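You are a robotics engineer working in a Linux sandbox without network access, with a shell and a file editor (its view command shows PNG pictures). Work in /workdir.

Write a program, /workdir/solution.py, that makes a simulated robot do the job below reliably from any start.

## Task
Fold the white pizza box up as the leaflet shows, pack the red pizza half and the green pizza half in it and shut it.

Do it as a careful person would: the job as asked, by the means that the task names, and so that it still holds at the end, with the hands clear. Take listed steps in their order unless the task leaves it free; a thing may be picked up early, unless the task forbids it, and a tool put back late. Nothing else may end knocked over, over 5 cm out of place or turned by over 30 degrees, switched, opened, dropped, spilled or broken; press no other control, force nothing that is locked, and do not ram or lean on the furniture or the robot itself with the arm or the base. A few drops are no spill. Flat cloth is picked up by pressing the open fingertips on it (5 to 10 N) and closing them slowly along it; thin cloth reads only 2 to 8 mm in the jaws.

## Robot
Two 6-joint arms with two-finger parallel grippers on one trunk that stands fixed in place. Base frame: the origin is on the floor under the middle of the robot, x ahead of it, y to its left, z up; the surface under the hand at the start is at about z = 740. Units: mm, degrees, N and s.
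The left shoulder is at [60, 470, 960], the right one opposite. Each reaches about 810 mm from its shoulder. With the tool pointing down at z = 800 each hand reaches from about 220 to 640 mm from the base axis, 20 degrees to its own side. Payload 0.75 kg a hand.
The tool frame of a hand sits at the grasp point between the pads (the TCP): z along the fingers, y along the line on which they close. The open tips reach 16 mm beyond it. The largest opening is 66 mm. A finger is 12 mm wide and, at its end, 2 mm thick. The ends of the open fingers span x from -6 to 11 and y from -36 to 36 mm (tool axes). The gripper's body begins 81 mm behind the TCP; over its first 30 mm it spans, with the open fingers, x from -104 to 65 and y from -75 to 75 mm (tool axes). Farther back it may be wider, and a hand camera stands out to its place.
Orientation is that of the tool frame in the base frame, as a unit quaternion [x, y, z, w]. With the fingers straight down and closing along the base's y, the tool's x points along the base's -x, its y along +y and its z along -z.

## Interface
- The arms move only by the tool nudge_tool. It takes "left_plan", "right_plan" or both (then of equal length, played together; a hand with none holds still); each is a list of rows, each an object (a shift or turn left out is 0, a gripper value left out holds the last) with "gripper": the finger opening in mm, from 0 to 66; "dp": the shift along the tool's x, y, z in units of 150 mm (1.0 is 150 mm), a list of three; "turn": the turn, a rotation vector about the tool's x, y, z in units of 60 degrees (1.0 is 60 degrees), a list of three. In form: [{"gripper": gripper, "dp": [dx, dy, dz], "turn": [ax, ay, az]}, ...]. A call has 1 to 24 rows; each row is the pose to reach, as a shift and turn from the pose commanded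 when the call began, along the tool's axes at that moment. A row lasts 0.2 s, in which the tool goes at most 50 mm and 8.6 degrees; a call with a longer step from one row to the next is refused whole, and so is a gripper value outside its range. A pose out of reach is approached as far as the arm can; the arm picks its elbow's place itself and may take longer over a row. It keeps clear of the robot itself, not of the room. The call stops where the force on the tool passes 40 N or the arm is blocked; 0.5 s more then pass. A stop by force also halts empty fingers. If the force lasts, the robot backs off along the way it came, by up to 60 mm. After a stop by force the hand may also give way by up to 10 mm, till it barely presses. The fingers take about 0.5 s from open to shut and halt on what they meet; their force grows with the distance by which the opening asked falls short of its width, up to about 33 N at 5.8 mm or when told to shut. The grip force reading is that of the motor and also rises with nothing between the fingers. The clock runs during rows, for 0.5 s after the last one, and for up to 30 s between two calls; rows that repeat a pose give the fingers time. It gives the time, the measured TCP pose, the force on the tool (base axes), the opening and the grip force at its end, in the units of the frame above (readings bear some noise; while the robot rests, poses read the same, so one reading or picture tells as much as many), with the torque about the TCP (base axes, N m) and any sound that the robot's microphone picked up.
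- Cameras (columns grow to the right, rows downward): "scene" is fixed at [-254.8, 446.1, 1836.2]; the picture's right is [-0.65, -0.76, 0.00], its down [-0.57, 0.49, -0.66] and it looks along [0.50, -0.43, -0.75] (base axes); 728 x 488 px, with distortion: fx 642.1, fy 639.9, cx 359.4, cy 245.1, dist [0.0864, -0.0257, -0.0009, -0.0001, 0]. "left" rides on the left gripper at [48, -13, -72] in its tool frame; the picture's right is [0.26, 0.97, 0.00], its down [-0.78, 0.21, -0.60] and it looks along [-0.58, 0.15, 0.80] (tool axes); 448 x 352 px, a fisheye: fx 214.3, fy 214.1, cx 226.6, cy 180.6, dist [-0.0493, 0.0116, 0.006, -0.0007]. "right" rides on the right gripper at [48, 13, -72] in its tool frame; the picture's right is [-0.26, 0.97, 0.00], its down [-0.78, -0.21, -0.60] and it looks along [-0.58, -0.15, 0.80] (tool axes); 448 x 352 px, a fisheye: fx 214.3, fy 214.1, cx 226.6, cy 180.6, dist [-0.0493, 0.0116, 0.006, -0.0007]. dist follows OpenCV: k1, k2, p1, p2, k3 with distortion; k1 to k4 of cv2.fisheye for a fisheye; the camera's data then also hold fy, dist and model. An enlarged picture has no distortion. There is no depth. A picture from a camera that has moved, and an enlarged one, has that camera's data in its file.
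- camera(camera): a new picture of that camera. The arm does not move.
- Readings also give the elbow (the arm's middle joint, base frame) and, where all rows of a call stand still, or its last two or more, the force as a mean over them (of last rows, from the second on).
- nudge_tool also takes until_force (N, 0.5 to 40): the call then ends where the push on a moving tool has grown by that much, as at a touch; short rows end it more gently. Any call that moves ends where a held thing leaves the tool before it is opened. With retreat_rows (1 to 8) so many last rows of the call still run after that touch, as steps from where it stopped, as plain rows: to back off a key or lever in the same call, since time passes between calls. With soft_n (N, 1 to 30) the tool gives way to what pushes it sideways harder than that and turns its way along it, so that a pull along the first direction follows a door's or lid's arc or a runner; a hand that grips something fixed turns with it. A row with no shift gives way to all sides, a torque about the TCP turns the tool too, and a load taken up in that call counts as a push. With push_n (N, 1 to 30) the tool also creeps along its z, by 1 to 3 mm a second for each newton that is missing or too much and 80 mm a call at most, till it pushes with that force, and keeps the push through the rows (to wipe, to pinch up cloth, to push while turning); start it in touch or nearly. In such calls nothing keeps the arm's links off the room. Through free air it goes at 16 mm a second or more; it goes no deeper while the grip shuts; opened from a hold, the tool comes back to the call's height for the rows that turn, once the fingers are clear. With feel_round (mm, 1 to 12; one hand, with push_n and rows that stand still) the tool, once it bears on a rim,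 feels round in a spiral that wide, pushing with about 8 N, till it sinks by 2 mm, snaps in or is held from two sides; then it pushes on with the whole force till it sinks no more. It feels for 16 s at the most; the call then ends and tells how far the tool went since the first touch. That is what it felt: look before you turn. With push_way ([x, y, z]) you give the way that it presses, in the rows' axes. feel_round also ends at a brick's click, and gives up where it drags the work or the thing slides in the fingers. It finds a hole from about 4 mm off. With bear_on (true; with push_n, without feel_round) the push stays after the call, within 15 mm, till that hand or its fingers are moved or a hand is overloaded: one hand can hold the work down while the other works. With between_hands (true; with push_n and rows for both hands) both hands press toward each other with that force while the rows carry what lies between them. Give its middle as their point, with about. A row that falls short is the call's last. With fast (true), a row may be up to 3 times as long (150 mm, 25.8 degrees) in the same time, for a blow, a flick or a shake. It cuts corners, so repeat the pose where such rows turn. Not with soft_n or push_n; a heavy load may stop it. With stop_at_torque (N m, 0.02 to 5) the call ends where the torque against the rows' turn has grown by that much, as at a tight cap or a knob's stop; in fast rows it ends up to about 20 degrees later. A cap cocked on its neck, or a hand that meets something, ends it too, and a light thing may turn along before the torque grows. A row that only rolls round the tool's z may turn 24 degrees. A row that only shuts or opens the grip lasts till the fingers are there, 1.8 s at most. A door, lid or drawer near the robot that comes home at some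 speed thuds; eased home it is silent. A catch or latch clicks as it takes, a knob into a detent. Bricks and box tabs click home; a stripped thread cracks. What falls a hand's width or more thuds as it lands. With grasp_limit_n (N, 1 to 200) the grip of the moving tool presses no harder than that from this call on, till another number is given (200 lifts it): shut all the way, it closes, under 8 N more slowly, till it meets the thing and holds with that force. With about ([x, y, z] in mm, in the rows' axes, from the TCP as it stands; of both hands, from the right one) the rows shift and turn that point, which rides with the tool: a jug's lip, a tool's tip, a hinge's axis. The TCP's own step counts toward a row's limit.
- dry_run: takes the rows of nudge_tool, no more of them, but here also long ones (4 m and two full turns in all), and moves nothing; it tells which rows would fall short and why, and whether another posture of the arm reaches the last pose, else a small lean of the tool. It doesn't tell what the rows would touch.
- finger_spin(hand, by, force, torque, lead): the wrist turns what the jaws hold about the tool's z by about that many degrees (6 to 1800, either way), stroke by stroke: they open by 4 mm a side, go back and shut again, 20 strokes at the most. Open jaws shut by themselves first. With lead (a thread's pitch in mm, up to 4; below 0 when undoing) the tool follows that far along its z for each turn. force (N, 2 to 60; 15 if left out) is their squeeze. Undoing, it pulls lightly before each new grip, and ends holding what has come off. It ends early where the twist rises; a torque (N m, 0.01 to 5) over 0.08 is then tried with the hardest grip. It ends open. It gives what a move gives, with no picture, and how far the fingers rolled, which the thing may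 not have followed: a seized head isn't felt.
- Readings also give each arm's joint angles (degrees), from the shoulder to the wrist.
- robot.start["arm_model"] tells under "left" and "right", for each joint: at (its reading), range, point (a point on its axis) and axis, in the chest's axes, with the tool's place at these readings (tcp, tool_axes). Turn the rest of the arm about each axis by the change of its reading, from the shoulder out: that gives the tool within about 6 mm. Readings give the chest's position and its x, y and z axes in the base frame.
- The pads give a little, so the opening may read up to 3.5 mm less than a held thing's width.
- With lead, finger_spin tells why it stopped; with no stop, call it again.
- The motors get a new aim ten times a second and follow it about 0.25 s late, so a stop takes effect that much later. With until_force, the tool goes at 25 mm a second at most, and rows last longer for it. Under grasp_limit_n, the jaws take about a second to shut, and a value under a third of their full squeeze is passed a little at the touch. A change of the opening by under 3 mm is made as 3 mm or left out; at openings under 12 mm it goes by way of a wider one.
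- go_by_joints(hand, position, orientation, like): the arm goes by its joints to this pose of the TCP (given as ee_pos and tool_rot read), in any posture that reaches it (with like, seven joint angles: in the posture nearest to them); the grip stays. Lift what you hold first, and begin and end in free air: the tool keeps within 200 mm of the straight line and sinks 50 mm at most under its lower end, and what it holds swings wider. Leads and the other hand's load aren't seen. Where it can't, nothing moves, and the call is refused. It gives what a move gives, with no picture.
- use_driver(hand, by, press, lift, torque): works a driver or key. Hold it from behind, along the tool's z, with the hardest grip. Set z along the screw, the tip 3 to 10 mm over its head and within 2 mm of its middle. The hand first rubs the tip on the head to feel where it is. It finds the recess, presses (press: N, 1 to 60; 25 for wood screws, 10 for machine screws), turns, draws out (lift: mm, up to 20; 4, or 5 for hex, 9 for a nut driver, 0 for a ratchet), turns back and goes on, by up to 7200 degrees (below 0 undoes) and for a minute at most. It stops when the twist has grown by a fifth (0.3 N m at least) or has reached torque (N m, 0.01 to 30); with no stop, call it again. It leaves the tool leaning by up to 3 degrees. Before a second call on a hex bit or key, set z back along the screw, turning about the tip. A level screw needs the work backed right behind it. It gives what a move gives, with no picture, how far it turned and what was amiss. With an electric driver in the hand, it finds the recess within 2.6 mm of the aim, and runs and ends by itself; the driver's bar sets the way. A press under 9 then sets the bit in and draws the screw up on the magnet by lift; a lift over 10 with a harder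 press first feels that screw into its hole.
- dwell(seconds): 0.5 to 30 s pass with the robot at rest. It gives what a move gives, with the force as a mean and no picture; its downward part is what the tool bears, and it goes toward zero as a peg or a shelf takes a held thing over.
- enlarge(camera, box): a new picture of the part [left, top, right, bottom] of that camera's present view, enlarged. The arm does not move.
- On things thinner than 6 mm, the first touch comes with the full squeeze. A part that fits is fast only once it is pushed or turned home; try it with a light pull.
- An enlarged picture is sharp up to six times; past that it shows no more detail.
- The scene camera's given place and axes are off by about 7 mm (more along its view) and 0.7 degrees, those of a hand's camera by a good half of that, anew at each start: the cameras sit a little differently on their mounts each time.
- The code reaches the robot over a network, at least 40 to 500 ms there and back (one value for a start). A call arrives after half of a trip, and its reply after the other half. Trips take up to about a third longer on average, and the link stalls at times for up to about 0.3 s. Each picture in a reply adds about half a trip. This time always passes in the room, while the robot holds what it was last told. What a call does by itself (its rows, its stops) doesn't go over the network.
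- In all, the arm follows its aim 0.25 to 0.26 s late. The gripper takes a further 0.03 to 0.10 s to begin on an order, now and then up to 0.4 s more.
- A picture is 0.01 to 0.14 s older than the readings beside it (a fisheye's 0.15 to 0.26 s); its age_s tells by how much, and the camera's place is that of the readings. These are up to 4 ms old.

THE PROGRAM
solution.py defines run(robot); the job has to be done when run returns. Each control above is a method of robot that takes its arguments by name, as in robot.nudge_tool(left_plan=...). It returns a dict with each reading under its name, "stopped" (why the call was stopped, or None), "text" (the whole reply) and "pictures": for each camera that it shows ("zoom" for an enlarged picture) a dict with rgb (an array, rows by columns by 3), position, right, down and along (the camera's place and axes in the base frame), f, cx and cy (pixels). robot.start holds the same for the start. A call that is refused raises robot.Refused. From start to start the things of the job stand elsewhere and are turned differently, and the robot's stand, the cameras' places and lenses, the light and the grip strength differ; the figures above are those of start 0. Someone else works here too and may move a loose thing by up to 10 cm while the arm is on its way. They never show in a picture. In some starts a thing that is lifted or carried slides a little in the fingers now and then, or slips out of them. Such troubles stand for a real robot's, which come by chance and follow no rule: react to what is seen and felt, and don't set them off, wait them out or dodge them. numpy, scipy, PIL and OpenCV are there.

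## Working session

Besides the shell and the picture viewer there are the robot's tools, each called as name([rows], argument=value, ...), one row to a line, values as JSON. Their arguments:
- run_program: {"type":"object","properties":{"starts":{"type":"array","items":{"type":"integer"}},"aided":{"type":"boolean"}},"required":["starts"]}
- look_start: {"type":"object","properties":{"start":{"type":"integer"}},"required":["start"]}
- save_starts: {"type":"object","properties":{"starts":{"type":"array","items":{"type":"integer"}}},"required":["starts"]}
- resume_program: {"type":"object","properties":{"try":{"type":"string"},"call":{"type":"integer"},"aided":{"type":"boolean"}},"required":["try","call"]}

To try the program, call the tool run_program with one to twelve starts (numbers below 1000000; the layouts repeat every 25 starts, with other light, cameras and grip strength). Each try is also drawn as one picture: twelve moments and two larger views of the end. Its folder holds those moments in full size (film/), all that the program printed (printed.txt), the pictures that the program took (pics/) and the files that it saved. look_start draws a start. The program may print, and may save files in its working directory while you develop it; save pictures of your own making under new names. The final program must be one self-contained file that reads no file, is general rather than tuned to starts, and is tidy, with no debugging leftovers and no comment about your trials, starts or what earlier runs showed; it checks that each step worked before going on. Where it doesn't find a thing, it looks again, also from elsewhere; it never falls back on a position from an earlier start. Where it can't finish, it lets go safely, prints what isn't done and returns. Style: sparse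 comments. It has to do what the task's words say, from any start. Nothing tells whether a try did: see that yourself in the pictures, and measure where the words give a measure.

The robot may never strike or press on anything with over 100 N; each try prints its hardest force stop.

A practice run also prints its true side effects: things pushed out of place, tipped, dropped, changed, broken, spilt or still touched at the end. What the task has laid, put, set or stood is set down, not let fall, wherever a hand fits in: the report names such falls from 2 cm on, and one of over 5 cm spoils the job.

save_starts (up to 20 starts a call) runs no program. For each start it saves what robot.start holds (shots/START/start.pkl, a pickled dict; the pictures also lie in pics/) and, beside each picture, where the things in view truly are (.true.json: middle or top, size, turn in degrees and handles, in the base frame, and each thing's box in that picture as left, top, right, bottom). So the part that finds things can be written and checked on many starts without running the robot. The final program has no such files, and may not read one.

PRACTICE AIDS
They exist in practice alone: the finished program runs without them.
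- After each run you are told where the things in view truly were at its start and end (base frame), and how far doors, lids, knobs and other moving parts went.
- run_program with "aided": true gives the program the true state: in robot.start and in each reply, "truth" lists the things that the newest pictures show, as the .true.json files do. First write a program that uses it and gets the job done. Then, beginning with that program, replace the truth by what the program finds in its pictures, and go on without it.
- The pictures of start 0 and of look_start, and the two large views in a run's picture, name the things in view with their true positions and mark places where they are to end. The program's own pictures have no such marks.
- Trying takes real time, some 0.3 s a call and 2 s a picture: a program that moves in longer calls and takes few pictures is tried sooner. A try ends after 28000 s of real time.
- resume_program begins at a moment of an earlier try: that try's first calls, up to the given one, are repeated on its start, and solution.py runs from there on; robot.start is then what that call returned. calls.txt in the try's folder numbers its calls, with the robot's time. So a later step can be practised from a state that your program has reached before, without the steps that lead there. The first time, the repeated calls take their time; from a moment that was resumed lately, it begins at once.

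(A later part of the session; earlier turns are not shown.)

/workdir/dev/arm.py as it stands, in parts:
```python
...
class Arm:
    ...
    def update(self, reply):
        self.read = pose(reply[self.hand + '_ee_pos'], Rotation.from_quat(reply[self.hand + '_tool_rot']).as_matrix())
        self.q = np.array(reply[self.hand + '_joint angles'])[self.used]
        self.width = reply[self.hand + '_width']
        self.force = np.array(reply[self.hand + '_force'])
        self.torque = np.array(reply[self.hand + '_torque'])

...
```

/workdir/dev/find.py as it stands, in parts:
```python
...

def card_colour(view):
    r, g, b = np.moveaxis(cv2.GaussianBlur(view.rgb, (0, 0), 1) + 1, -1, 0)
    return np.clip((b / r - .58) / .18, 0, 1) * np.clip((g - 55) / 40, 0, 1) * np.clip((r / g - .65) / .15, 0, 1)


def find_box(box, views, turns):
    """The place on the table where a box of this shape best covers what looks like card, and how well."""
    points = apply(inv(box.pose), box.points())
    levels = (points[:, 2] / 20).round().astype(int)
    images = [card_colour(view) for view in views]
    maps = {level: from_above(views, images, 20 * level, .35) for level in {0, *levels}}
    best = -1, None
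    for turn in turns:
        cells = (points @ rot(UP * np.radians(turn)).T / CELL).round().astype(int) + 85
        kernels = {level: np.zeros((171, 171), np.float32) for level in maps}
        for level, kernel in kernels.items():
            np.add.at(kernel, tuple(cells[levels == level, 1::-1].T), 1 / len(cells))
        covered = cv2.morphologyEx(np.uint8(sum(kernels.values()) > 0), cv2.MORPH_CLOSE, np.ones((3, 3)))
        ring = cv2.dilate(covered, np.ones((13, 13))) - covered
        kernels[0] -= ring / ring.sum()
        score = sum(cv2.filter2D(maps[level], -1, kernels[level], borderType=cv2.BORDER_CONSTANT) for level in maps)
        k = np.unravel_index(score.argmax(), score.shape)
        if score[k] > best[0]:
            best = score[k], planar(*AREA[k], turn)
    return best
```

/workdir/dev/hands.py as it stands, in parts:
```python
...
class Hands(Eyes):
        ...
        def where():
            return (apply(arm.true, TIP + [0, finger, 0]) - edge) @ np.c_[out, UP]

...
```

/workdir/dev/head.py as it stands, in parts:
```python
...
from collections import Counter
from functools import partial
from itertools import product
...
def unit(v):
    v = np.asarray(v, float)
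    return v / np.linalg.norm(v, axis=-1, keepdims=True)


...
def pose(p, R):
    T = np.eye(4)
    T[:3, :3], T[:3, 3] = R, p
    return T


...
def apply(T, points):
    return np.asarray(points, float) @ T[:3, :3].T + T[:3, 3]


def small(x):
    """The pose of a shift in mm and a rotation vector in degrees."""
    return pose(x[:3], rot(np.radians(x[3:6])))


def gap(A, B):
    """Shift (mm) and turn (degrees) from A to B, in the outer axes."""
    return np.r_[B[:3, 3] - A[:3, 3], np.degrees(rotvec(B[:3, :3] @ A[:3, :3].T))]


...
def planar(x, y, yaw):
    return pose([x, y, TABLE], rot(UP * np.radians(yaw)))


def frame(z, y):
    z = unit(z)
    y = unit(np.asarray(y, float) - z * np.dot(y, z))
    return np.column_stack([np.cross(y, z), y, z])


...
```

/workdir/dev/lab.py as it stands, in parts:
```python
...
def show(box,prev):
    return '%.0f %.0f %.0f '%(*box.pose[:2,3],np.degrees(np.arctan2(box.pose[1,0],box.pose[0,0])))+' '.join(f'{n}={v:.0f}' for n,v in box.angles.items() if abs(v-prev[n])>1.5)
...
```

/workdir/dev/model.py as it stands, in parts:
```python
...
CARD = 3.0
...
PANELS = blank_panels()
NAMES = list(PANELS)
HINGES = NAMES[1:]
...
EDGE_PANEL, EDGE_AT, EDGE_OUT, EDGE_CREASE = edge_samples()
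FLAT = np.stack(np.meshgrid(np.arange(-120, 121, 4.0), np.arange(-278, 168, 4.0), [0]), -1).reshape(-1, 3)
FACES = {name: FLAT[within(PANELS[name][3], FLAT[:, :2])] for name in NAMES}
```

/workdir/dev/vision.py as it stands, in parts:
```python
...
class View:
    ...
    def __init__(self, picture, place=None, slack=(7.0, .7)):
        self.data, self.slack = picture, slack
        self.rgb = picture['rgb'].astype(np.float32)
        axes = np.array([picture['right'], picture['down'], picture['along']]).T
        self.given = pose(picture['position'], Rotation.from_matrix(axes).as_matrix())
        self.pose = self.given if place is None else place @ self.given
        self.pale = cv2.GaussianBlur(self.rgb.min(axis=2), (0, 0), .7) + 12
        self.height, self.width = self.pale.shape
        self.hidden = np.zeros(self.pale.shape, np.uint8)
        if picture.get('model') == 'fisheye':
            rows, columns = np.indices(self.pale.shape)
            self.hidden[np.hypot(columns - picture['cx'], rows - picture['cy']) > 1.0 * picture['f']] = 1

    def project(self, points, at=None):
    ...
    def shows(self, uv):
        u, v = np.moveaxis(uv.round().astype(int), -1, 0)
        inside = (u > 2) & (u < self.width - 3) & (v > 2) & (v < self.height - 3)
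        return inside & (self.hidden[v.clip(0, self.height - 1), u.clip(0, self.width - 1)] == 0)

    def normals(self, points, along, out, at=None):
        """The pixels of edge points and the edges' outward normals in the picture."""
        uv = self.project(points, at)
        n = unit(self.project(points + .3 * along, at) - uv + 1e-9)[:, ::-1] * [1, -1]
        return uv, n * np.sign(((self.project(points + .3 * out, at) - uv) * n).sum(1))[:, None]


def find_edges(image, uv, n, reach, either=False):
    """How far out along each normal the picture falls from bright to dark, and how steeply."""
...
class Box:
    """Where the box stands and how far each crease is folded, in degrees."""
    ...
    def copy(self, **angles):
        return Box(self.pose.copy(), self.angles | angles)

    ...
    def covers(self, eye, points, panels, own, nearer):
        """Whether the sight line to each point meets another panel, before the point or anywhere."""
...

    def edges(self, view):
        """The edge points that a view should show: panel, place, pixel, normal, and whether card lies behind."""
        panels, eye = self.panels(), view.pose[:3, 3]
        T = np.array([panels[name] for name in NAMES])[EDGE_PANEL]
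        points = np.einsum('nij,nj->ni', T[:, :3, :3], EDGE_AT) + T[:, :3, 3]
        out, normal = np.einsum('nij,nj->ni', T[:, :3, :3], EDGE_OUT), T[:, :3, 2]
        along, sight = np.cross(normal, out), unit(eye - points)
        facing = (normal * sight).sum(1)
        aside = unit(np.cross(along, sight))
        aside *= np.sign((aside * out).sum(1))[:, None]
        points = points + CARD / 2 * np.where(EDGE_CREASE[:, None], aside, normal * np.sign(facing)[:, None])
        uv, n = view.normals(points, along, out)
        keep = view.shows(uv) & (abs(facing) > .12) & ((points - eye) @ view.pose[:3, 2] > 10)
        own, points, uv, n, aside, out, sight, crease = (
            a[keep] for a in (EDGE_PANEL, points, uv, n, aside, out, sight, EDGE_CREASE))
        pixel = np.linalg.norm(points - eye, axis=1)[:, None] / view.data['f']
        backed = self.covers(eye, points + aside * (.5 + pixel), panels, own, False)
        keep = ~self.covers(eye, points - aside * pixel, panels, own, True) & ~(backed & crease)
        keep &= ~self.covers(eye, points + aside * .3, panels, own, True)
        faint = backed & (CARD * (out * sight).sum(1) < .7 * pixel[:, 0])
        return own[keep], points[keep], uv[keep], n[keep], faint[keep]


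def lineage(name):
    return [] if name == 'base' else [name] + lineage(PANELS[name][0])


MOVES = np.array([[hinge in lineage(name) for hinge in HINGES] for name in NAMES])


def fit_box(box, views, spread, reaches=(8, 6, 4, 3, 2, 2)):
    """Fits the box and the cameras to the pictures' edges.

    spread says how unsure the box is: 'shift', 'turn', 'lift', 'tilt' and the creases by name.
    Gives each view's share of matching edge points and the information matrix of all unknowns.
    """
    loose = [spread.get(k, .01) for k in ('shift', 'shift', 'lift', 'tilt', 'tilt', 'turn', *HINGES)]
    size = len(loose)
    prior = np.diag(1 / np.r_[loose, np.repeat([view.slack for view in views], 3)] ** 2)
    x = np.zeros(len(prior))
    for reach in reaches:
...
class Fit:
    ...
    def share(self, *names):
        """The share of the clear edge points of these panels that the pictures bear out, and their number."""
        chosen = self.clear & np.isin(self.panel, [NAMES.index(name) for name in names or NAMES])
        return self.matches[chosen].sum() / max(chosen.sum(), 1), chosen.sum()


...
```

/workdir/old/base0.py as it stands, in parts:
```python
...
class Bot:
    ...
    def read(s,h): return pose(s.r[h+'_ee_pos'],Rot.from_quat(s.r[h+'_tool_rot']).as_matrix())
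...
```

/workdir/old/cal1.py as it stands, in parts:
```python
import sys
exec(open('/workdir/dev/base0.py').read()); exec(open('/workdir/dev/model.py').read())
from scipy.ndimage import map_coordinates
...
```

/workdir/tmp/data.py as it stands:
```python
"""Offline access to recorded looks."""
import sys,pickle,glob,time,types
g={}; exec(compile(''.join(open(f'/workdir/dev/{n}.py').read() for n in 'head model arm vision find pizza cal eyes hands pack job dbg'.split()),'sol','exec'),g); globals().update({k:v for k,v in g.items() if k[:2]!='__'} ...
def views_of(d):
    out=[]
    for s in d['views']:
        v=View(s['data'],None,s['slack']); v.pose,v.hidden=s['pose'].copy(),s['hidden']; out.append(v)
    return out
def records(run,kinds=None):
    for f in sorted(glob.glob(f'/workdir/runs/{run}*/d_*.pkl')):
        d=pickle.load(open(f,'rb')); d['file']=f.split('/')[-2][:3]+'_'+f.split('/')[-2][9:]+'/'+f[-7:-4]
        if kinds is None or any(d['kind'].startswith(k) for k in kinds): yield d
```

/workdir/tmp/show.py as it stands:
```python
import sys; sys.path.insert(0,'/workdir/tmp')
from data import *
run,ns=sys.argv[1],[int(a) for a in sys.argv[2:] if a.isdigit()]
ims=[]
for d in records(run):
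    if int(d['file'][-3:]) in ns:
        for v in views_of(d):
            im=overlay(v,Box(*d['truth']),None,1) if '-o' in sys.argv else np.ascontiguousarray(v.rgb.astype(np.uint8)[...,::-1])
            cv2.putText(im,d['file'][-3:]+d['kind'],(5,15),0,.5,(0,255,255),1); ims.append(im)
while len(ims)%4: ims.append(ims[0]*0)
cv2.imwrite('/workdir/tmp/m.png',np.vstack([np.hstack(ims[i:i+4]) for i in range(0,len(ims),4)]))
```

View /workdir/tmp/m.png

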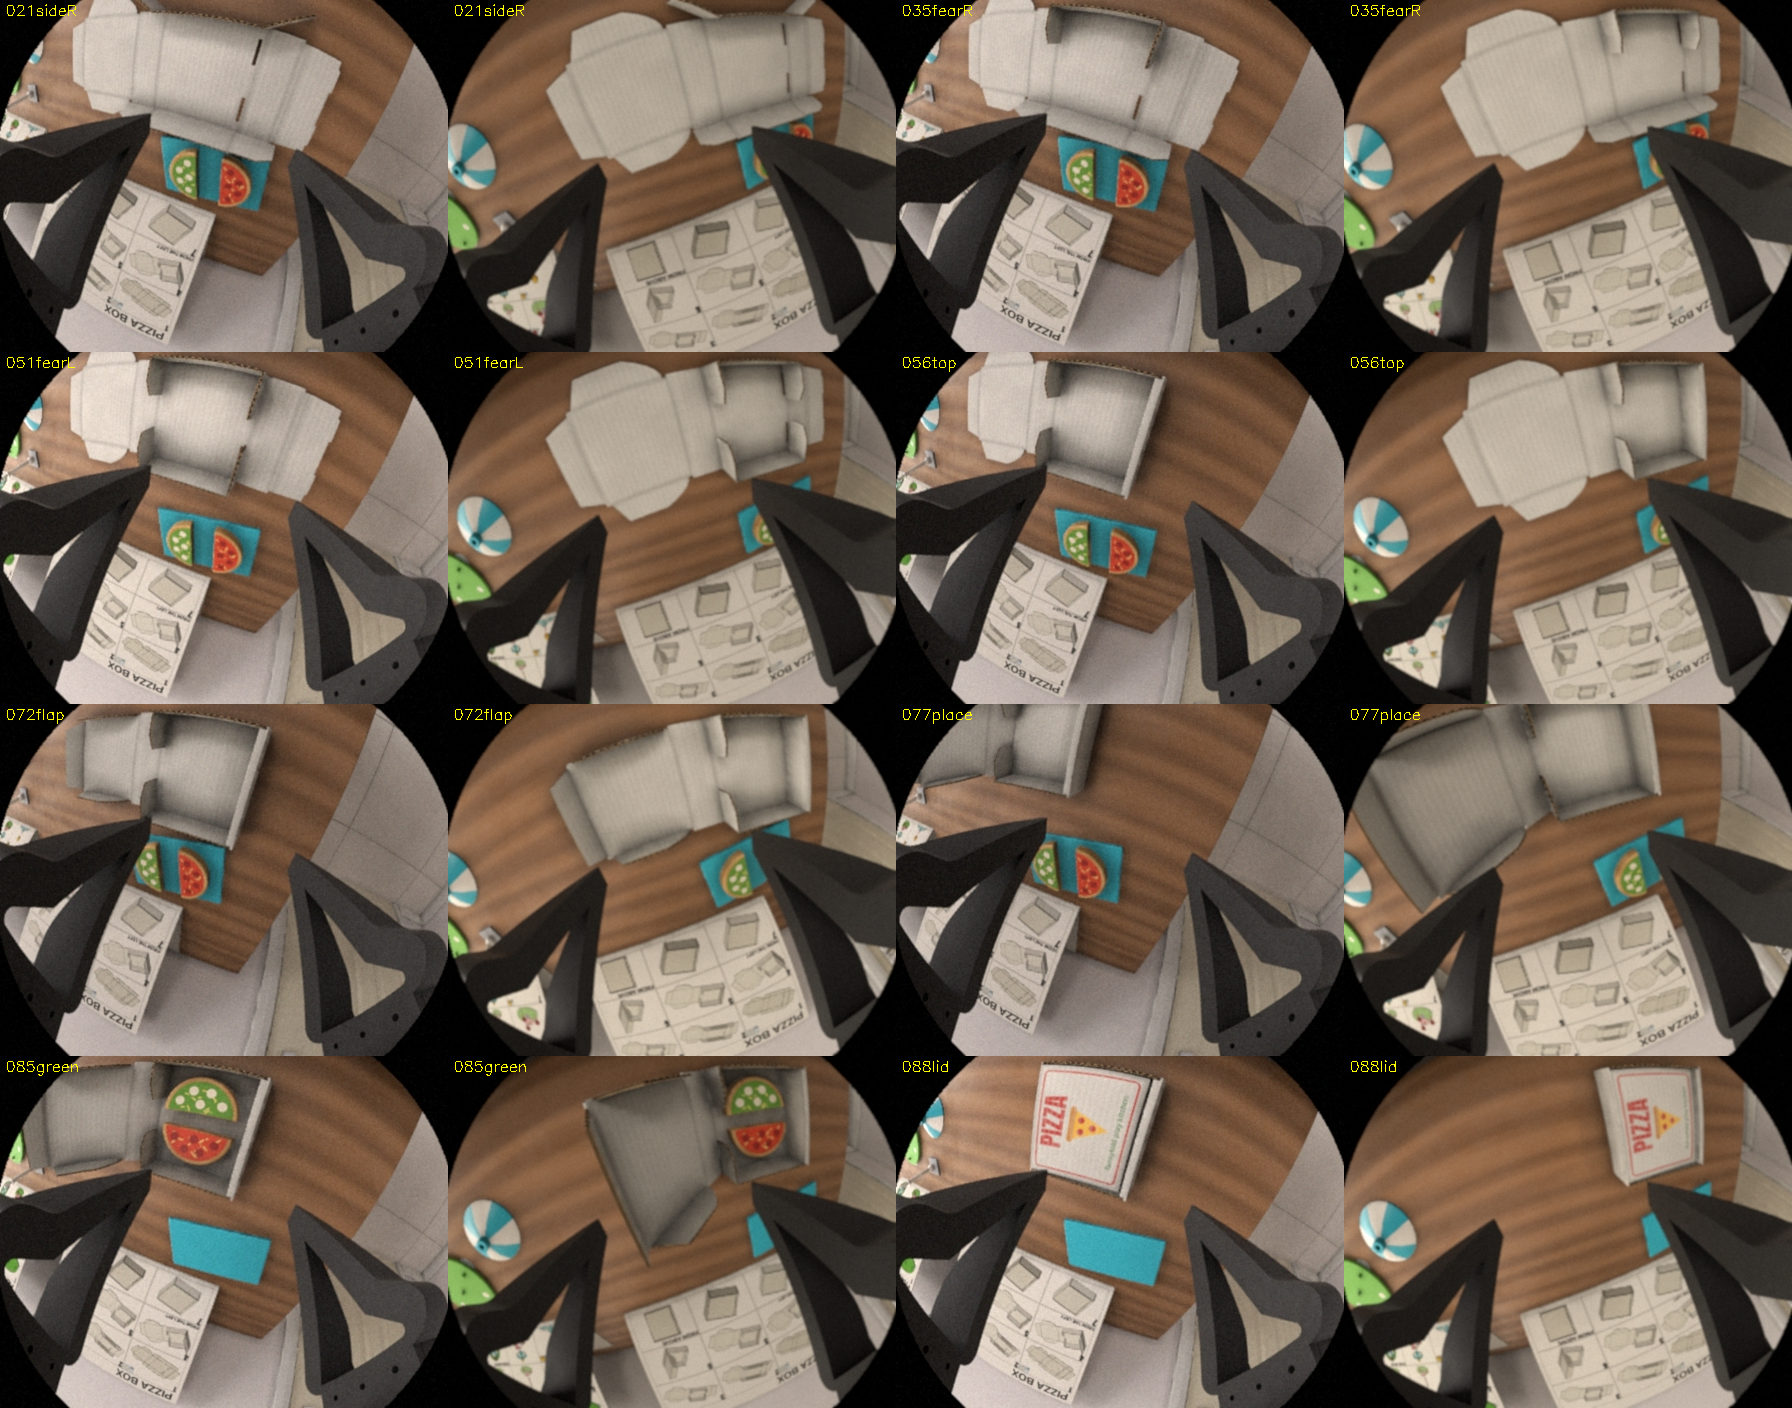

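```bash
cd /workdir
python3 - <<'E'
s=open('dev/vision.py').read()
old=s[s.index("    def edges(self, view):"):s.index("def lineage(name):")]
new='''    def edges(self, view):
        """The edge points that a view should show: panel, place, pixel, normal toward the dark, and whether faint."""
        panels, eye = self.panels(), view.pose[:3, 3]
        T = np.array([panels[name] for name in NAMES])[EDGE_PANEL]
        middle = np.einsum('nij,nj->ni', T[:, :3, :3], EDGE_AT) + T[:, :3, 3]
        keep = view.shows(view.project(middle)) & ((middle - eye) @ view.pose[:3, 2] > 10)
        own, crease, T, middle = EDGE_PANEL[keep], EDGE_CREASE[keep], T[keep], middle[keep]
        out, sight = np.einsum('nij,nj->ni', T[:, :3, :3], EDGE_OUT[keep]), unit(eye - middle)
        along, facing = np.cross(T[:, :3, 2], out), (T[:, :3, 2] * sight).sum(1)
        face = T[:, :3, 2] * np.where(facing < 0, -1, 1)[:, None]
        aside = unit(np.cross(along, sight))
        aside *= np.sign((aside * out).sum(1) + 1e-9)[:, None]
        pixel = np.linalg.norm(middle - eye, axis=1)[:, None] / view.data['f']
        # A cut edge shows as a dark strip, which has a second border where card lies behind it.
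        strip = ~crease & (CARD * (out * sight).sum(1) > .7 * pixel[:, 0])
        near, far = middle + CARD / 2 * np.where(crease[:, None], aside, face), middle - CARD / 2 * face
        backed = self.covers(eye, np.where(strip[:, None], far, near) + aside * (.5 + pixel), panels, own, False)
        seen = ~self.covers(eye, near - aside * pixel, panels, own, True) & ~self.covers(eye, near + aside * .3, panels, own, True)
        first = seen & ~(backed & crease) & (abs(facing) > .12)
        second = seen & strip & backed & ~self.covers(eye, far + aside * (.5 + pixel), panels, own, True)
        points = np.vstack([near[first], far[second]])
        uv, n = view.normals(points, np.vstack([along[first], along[second]]), np.vstack([aside[first], -aside[second]]))
        return np.r_[own[first], own[second]], points, uv, n, np.r_[(backed & ~strip)[first], np.zeros(second.sum(), bool)]

    def mask(self, view):
        mask = np.zeros_like(view.hidden)
        for k, T in enumerate(self.panels().values()):
            outline = view.project(apply(T, OUTLINES[k]))
            cv2.fillPoly(mask, [(outline * 8).astype(np.int32)], 1, shift=3)
        return (mask > 0) & (view.hidden == 0)

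    def evidence(self, views):
        """How strongly the pictures' edges and colours speak for this shape and place."""
        total = 0.0
        for view in views:
            _, _, uv, n, faint = self.edges(view)
            d, strength = find_edges(view.pale, uv, n, 2, faint)
            hit = np.clip(strength / np.where(faint, .04, .08), 0, 1) * np.exp(-.15 * d ** 2)
            total += (np.where(faint, .4, 1) * (2 * hit - .9)).sum() + .03 * (view.card[self.mask(view)] - .6).sum()
        return total


'''
s=s.replace(old,new)
s=s.replace("""        self.height, self.width = self.pale.shape
""","""        self.height, self.width = self.pale.shape
        r, g, b = np.moveaxis(cv2.GaussianBlur(self.rgb, (0, 0), 1) + 1, -1, 0)
        self.card = np.clip((b / r - .58) / .18, 0, 1) * np.clip((g - 30) / 30, 0, 1) * np.clip((r / g - .65) / .15, 0, 1)
""")
open('dev/vision.py','w').write(s)
s=open('dev/find.py').read()
s=s[:s.index("def card_colour(view):")]+s[s.index("def find_box("):]
s=s.replace("[card_colour(view) for view in views]","[view.card for view in views]")
open('dev/find.py','w').write(s)
s=open('dev/model.py').read()
s+='''
OUTLINES = [np.vstack([np.linspace([*a, 0], [*b, 0], 8, endpoint=False) for a, b in zip(o, o[1:] + o[:1])])
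            for *_, o in PANELS.values()]
'''
s=s.replace("for name in NAMES}\n\nOUTLINES","for name in NAMES}\nOUTLINES")
open('dev/model.py','w').write(s)
E
cat > tmp/t_look.py <<'E'
import sys; sys.path.insert(0,'/workdir/tmp')
from data import *
from collections import defaultdict
err=defaultdict(list)
for run in sys.argv[1:]:
    rows=[]
    for d in records(run):
        if d['kind'].split()[0] in('confirm','survey','cal') or (d['kind']=='place' and int(d['file'][-3:])%8): continue
        t=Box(*d['truth']); b=t.copy(); V=views_of(d)
        fit=fit_box(b,V,dict(shift=5,turn=3,lift=.5,tilt=.2)|dict.fromkeys(HINGES,4))
        e=gap(t.pose,b.pose); rows.append([*e,*fit.share()])
        for h in HINGES:
            if abs(t.angles[h])>5 or h in('back',): err[h,round(t.angles[h]/45)*45].append(b.angles[h]-t.angles[h])
    rows=np.array(rows); print(run,len(rows),'mean',rows.mean(0).round(2),'sd',rows.std(0).round(2),'min share %.2f'%rows[:,6].min())
print(*[f'{k[0]}@{k[1]} {np.mean(v):.1f}±{np.std(v):.1f}({np.abs(v).max():.0f})' for k,v in sorted(err.items())],sep='; ')
E
time python3 tmp/t_look.py 061_start122 061_start110 054_start124 054_start119
```

```text
061_start122 21 mean [ -0.2   0.6   0.1  -0.1  -0.    0.3   0.8 597.2] sd [  0.6   0.5   0.1   0.1   0.1   0.3   0.1 118.9] min share 0.63
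061_start110 19 mean [ -0.5  -0.4   0.   -0.1  -0.    0.5   0.8 656.5] sd [  0.9   0.3   0.1   0.1   0.1   0.4   0.1 101.7] min share 0.59
054_start124 19 mean [  0.8  -0.5   0.   -0.1  -0.    0.9   0.8 603.2] sd [  0.6   0.3   0.1   0.1   0.1   0.3   0.1 152. ] min share 0.62
054_start119 15 mean [ -2.7  -1.4   0.4  -0.1  -0.1  -1.2   0.9 782.7] sd [  0.6   0.6   0.2   0.1   0.1   0.3   0.  100.1] min share 0.85
back@0 0.3±0.7(3); back@45 -0.7±0.5(1); back@90 0.4±0.5(1); bearL@-45 -0.0±1.5(4); bearL@0 -0.0±0.0(0); bearL@90 0.4±0.6(1); bearR@-45 -0.6±0.8(1); bearR@0 -0.0±0.0(0); bearR@90 0.6±0.7(2); fearL@-45 -0.2±0.4(1); fearL@90 -0.6±1.4(6); fearR@-45 0.3±0.5(1); fearR@90 -0.2±0.7(4); flap@45 0.3±1.0(3); flap@90 0.1±0.1(0); front@90 1.1±0.7(3); inner@90 0.1±1.1(4); lid@0 1.2±0.3(2); lid@90 2.4±1.2(4); sideL@90 -0.3±1.7(7); sideR@45 -0.8±0.0(1); sideR@90 0.5±0.8(5); top@90 0.1±0.9(3); wingL@90 0.3±0.6(2); wingR@90 0.6±1.5(5)
real	0m9.369s
user	0m9.012s
sys	0m0.506s
```

```bash
cd /workdir && cat >> dev/find.py <<'E'


LOOSE = {'shift': 5, 'turn': 3, 'lift': .5, 'tilt': .2} | dict.fromkeys(HINGES, 3)
SHAPES = {(name,): [{name: a} for a in range(-60 * ('ear' in name), 125, 4)] for name in HINGES if name[-1] in 'LRp' and name != 'top'}
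SHAPES = {('front', 'top', 'inner'): [{'front': a, 'top': b, 'inner': b} for a in range(0, 91, 6) for b in range(0, 91, 6)],
          ('back', 'lid'): [{'back': a, 'lid': b} for a in range(0, 91, 5) for b in range(-5, 96, 6)]} | SHAPES


class Reading:
    """A guess of the box's shape and place after it has been fitted to the pictures."""

    def __init__(self, guess, views, spread=LOOSE):
        self.box, self.views = guess.copy(), [copy(view) for view in views]
        self.fit = fit_box(self.box, self.views, spread)
        self.score = self.box.evidence(self.views)
        self.box.pose = planar(*self.box.pose[:2, 3], heading(self.box.pose))

    def doubts(self, *names):
        share, count = self.fit.share(*names)
        return share < .5 and count > 8


def read_box(guesses, views, worked):
    """The best reading of the pictures, with all angles tried for the crease last worked on and for any that fit badly."""
    best = max((Reading(guess, views) for guess in guesses), key=lambda reading: reading.score)
    for names, shapes in SHAPES.items():
        if names == (worked,) or any(map(best.doubts, names)):
            shape = max(shapes, key=lambda shape: best.box.copy(**shape).evidence(best.views))
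            other = Reading(best.box.copy(**shape), views)
            if other.score > best.score + 4 * (names != (worked,)):
                best = other
    return best
E
python3 - <<'E'
s=open('/workdir/dev/head.py').read()
s=s.replace("from functools import partial","from copy import copy\nfrom functools import partial")
s=s.replace("def frame(z, y):","def heading(T):\n    return np.degrees(np.arctan2(T[1, 0], T[0, 0]))\n\n\ndef frame(z, y):")
open('/workdir/dev/head.py','w').write(s)
E
cat > tmp/t_look.py <<'E'
import sys; sys.path.insert(0,'/workdir/tmp')
from data import *
from multiprocessing import Pool
def expect(b,k,t):
    b=b.copy(); a=b.angles
    if k=='place': b.pose=t.pose@small([4,-3,0,0,0,2])
    elif k[:4]=='side': a.update({k:94,'fear'+k[-1]:-39,'bear'+k[-1]:-39})
    elif k=='front': a.update(front=90,top=80,inner=100,sideL=90,sideR=90,fearL=90,fearR=90)
    elif k=='top': a.update(top=90,inner=90)
    elif k=='flap': a[k]=55
    elif k=='back': a.update(back=41,lid=4)
    elif k=='lid': a.update(back=87,lid=95,flap=84)
    elif k in a: a[k]=91
    return b
def one(d):
    t=Box(*d['truth']); before=Box(*d['before']['box']); t0=time.time()
    r=read_box([expect(before,d['kind'],t),before],views_of(d),d['kind']); e=gap(t.pose,r.box.pose)[[0,1,5]]
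    bad={h:f'{t.angles[h]:.0f}>{r.box.angles[h]:.0f}' for h in HINGES if abs(r.box.angles[h]-t.angles[h])>(3 if h==d['kind'] else 5)}
    return bad or abs(e).max()>4 or r.fit.share()[0]<.6, f"{d['file']} {d['kind']} moved {gap(before.pose,t.pose)[[0,1,5]].round()} err {e} share {r.fit.share()[0]:.2f} {time.time()-t0:.0f}s "+' '.join(f'{k}:{v}' for k,v in bad.items())
if __name__=='__main__':
    D=[d for run in sys.argv[1:] for d in records(run) if not(d['kind'].split()[0] in('confirm','survey','cal','start') or (d['kind']=='place' and int(d['file'][-3:])%8))]
    R=Pool(2).map(one,D,1); print(len(R),'looks'); print(*[s for b,s in R if b],sep='\n')
E
export OMP_NUM_THREADS=1 OPENBLAS_NUM_THREADS=1; time python3 tmp/t_look.py 061 054
```

```text
121 looks
061_103/030 front moved [  4. -38.   0.] err [-0.6  1.7  0.3] share 0.69 12s front:47>27 top:1>64 inner:18>70
061_103/035 front moved [-26. -14.  -2.] err [-0.5  1.1  0.1] share 0.87 4s front:44>38 top:-0>6 inner:-1>5
061_110/030 front moved [ 4. -1.  0.] err [-0.7 -0.3 -0.2] share 0.81 2s fearR:90>72
061_110/032 top moved [0. 0. 0.] err [-0.4 -0.3 -0.3] share 0.83 1s fearR:90>73
061_110/037 wingL moved [ 4. -3. -1.] err [-1.8 -0.2 -0.1] share 0.79 6s fearR:90>-12
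061_110/042 wingR moved [1. 0. 1.] err [-1.  -0.6 -0.1] share 0.72 2s front:89>99 fearL:90>83 fearR:90>78 wingR:88>92
061_110/045 flap moved [ 0. -1.  0.] err [-1.1  0.   0.1] share 0.75 2s front:89>99 fearL:90>82 fearR:90>-40
061_110/048 back moved [0. 0. 0.] err [-1.2  0.1  0. ] share 0.67 9s top:90>84 inner:89>84
061_110/053 red moved [-1.  0.  0.] err [0.9 1.2 0.7] share 0.72 9s top:89>56 inner:90>58
061_110/057 green moved [0. 0. 0.] err [ 0.6 -0.1  0.7] share 0.68 6s fearR:90>-12
061_110/058 green moved [0. 0. 0.] err [1.1 0.5 0.7] share 0.69 9s top:89>61 inner:90>55
061_110/059 green moved [0. 0. 0.] err [ 0.6 -0.4  0.8] share 0.66 6s fearR:90>-12
061_110/060 green moved [0. 0. 0.] err [0.8 0.5 0.8] share 0.70 6s fearR:90>-12
061_122/042 sideL moved [0. 1. 0.] err [-1.   0.4  0.7] share 0.92 1s bearL:0>-41
061_122/048 bearL moved [ 0. -1.  0.] err [-0.5  0.4  0.6] share 0.87 1s sideL:91>84
061_122/056 top moved [0. 1. 0.] err [-0.2  1.4  0.1] share 0.84 1s fearR:90>73
061_122/061 wingL moved [ 4. -3. -1.] err [-0.1  0.1 -0.3] share 0.82 2s fearR:90>77
061_122/066 wingR moved [0. 0. 1.] err [-0.7  1.1  0.3] share 0.80 2s fearR:90>74 wingR:87>92
061_122/069 wingR moved [-1.  0.  0.] err [-0.   1.3  0.2] share 0.80 2s fearR:90>82
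061_122/072 flap moved [0. 1. 0.] err [-0.2  1.   0.4] share 0.75 7s fearR:90>73
061_122/075 back moved [0. 0. 0.] err [-0.   1.1  0.7] share 0.66 7s back:41>37 lid:3>10
061_122/080 red moved [0. 0. 0.] err [-0.1  0.3 -0. ] share 0.73 6s wingR:93>98
061_122/088 lid moved [-1. -2.  0.] err [0.9 0.5 0.2] share 0.75 5s top:90>58 inner:89>61 lid:96>99 sideL:90>95 bearR:89>116
054_103/032 place moved [-3.  2. -1.] err [-0.1  0.6  0.1] share 0.87 1s top:57>52
054_108/018 sideR moved [ 42. -18.  -3.] err [-37.5  15.1   7.3] share 0.22 12s front:-0>47 top:0>71 inner:-0>74 back:0>7 sideL:84>-2 sideR:0>120 fearR:0>-38 bearR:0>-37 wingR:0>7
054_108/045 sideR moved [ 4. -2.  1.] err [-0.5  0.1  0.2] share 0.98 1s sideR:14>3
054_110/031 bearL moved [ 0. -1.  0.] err [-1.6 -0.8 -0. ] share 0.84 1s sideL:95>88
054_110/037 front moved [  4. -31.  -1.] err [-0.8  0.6  0.8] share 0.67 9s front:46>22 top:20>63 inner:3>70
054_110/042 front moved [ 17. -13.  -1.] err [-0.9  0.1  0.4] share 0.85 1s top:7>13
054_110/059 front moved [  4. -29.  -1.] err [-0.7 -0.   0.7] share 0.83 10s front:50>57 top:9>-2
054_119/017 sideR moved [29. 10. -2.] err [-4.9 -2.5 -0.7] share 0.96 1s 
054_119/046 bearR moved [44. 16. -1.] err [-40.6  -7.1  -1.7] share 0.21 11s front:1>66 top:0>91 inner:0>92 back:-3>69 lid:2>39 sideL:97>76 fearL:-41>-6 bearL:-35>-21 bearR:6>-4 wingR:0>80
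054_119/076 top moved [0. 0. 0.] err [-2.6 -0.9 -1.2] share 0.85 1s fearR:90>76
054_124/034 top moved [0. 0. 0.] err [ 1.  -0.7  0.8] share 0.84 1s fearR:90>75
054_124/057 aside moved [0. 0. 0.] err [ 1.7 -0.8  1.5] share 0.71 1s fearL:90>84 fearR:90>81
054_124/063 lid moved [ 1.  2. -1.] err [ 2.3 -1.5  1.1] share 0.71 1s sideL:90>97
real	2m21.197s
user	4m32.901s
sys	0m1.205s
```

```bash
cd /workdir && wc -l dev/*.py && cat mk
```

```text
   249 dev/arm.py
    55 dev/cal.py
    50 dev/dbg.py
    39 dev/eyes.py
    69 dev/find.py
   196 dev/hands.py
    99 dev/head.py
   229 dev/job.py
   118 dev/lab.py
    85 dev/model.py
   116 dev/pack.py
    11 dev/pizza.py
    13 dev/plot.py
   256 dev/vision.py
   388 dev/work.py
  1973 total
#!/usr/bin/env python3
"""mk [@run/ck] [final] [NAME=value ...]: builds solution.py (with the dev harness unless 'final')"""
import sys,base64,py_compile,glob,pickle
args=sys.argv[1:]; ck=[a[1:] for a in args if a[0]=='@']
parts='head model arm vision find pizza cal eyes hands pack job'.split()+([] if 'final' in args else ['dbg','lab'])
text=''.join(open(f'/workdir/dev/{n}.py').read() for n in parts)+''.join('\n'+a for a in args if '=' in a)
if ck:
    run,name=ck[0].split('/')
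    f=glob.glob(f'/workdir/runs/{run}*/ck_{name}.pkl')[0]; raw=open(f,'rb').read()
    text+=f"\nSTATE='{base64.b64encode(raw).decode()}'\n"
    s=pickle.loads(raw); d=f.rsplit('/',1)[0]
    calls=[l.split() for l in open(d+'/calls.txt')]
    print(d.split('/')[-1],'call',s['calls'],'clock',s['clock'],[c for c in calls if c and c[0]==str(s['calls'])])
open('/workdir/solution.py','w').write(text); py_compile.compile('/workdir/solution.py')
```

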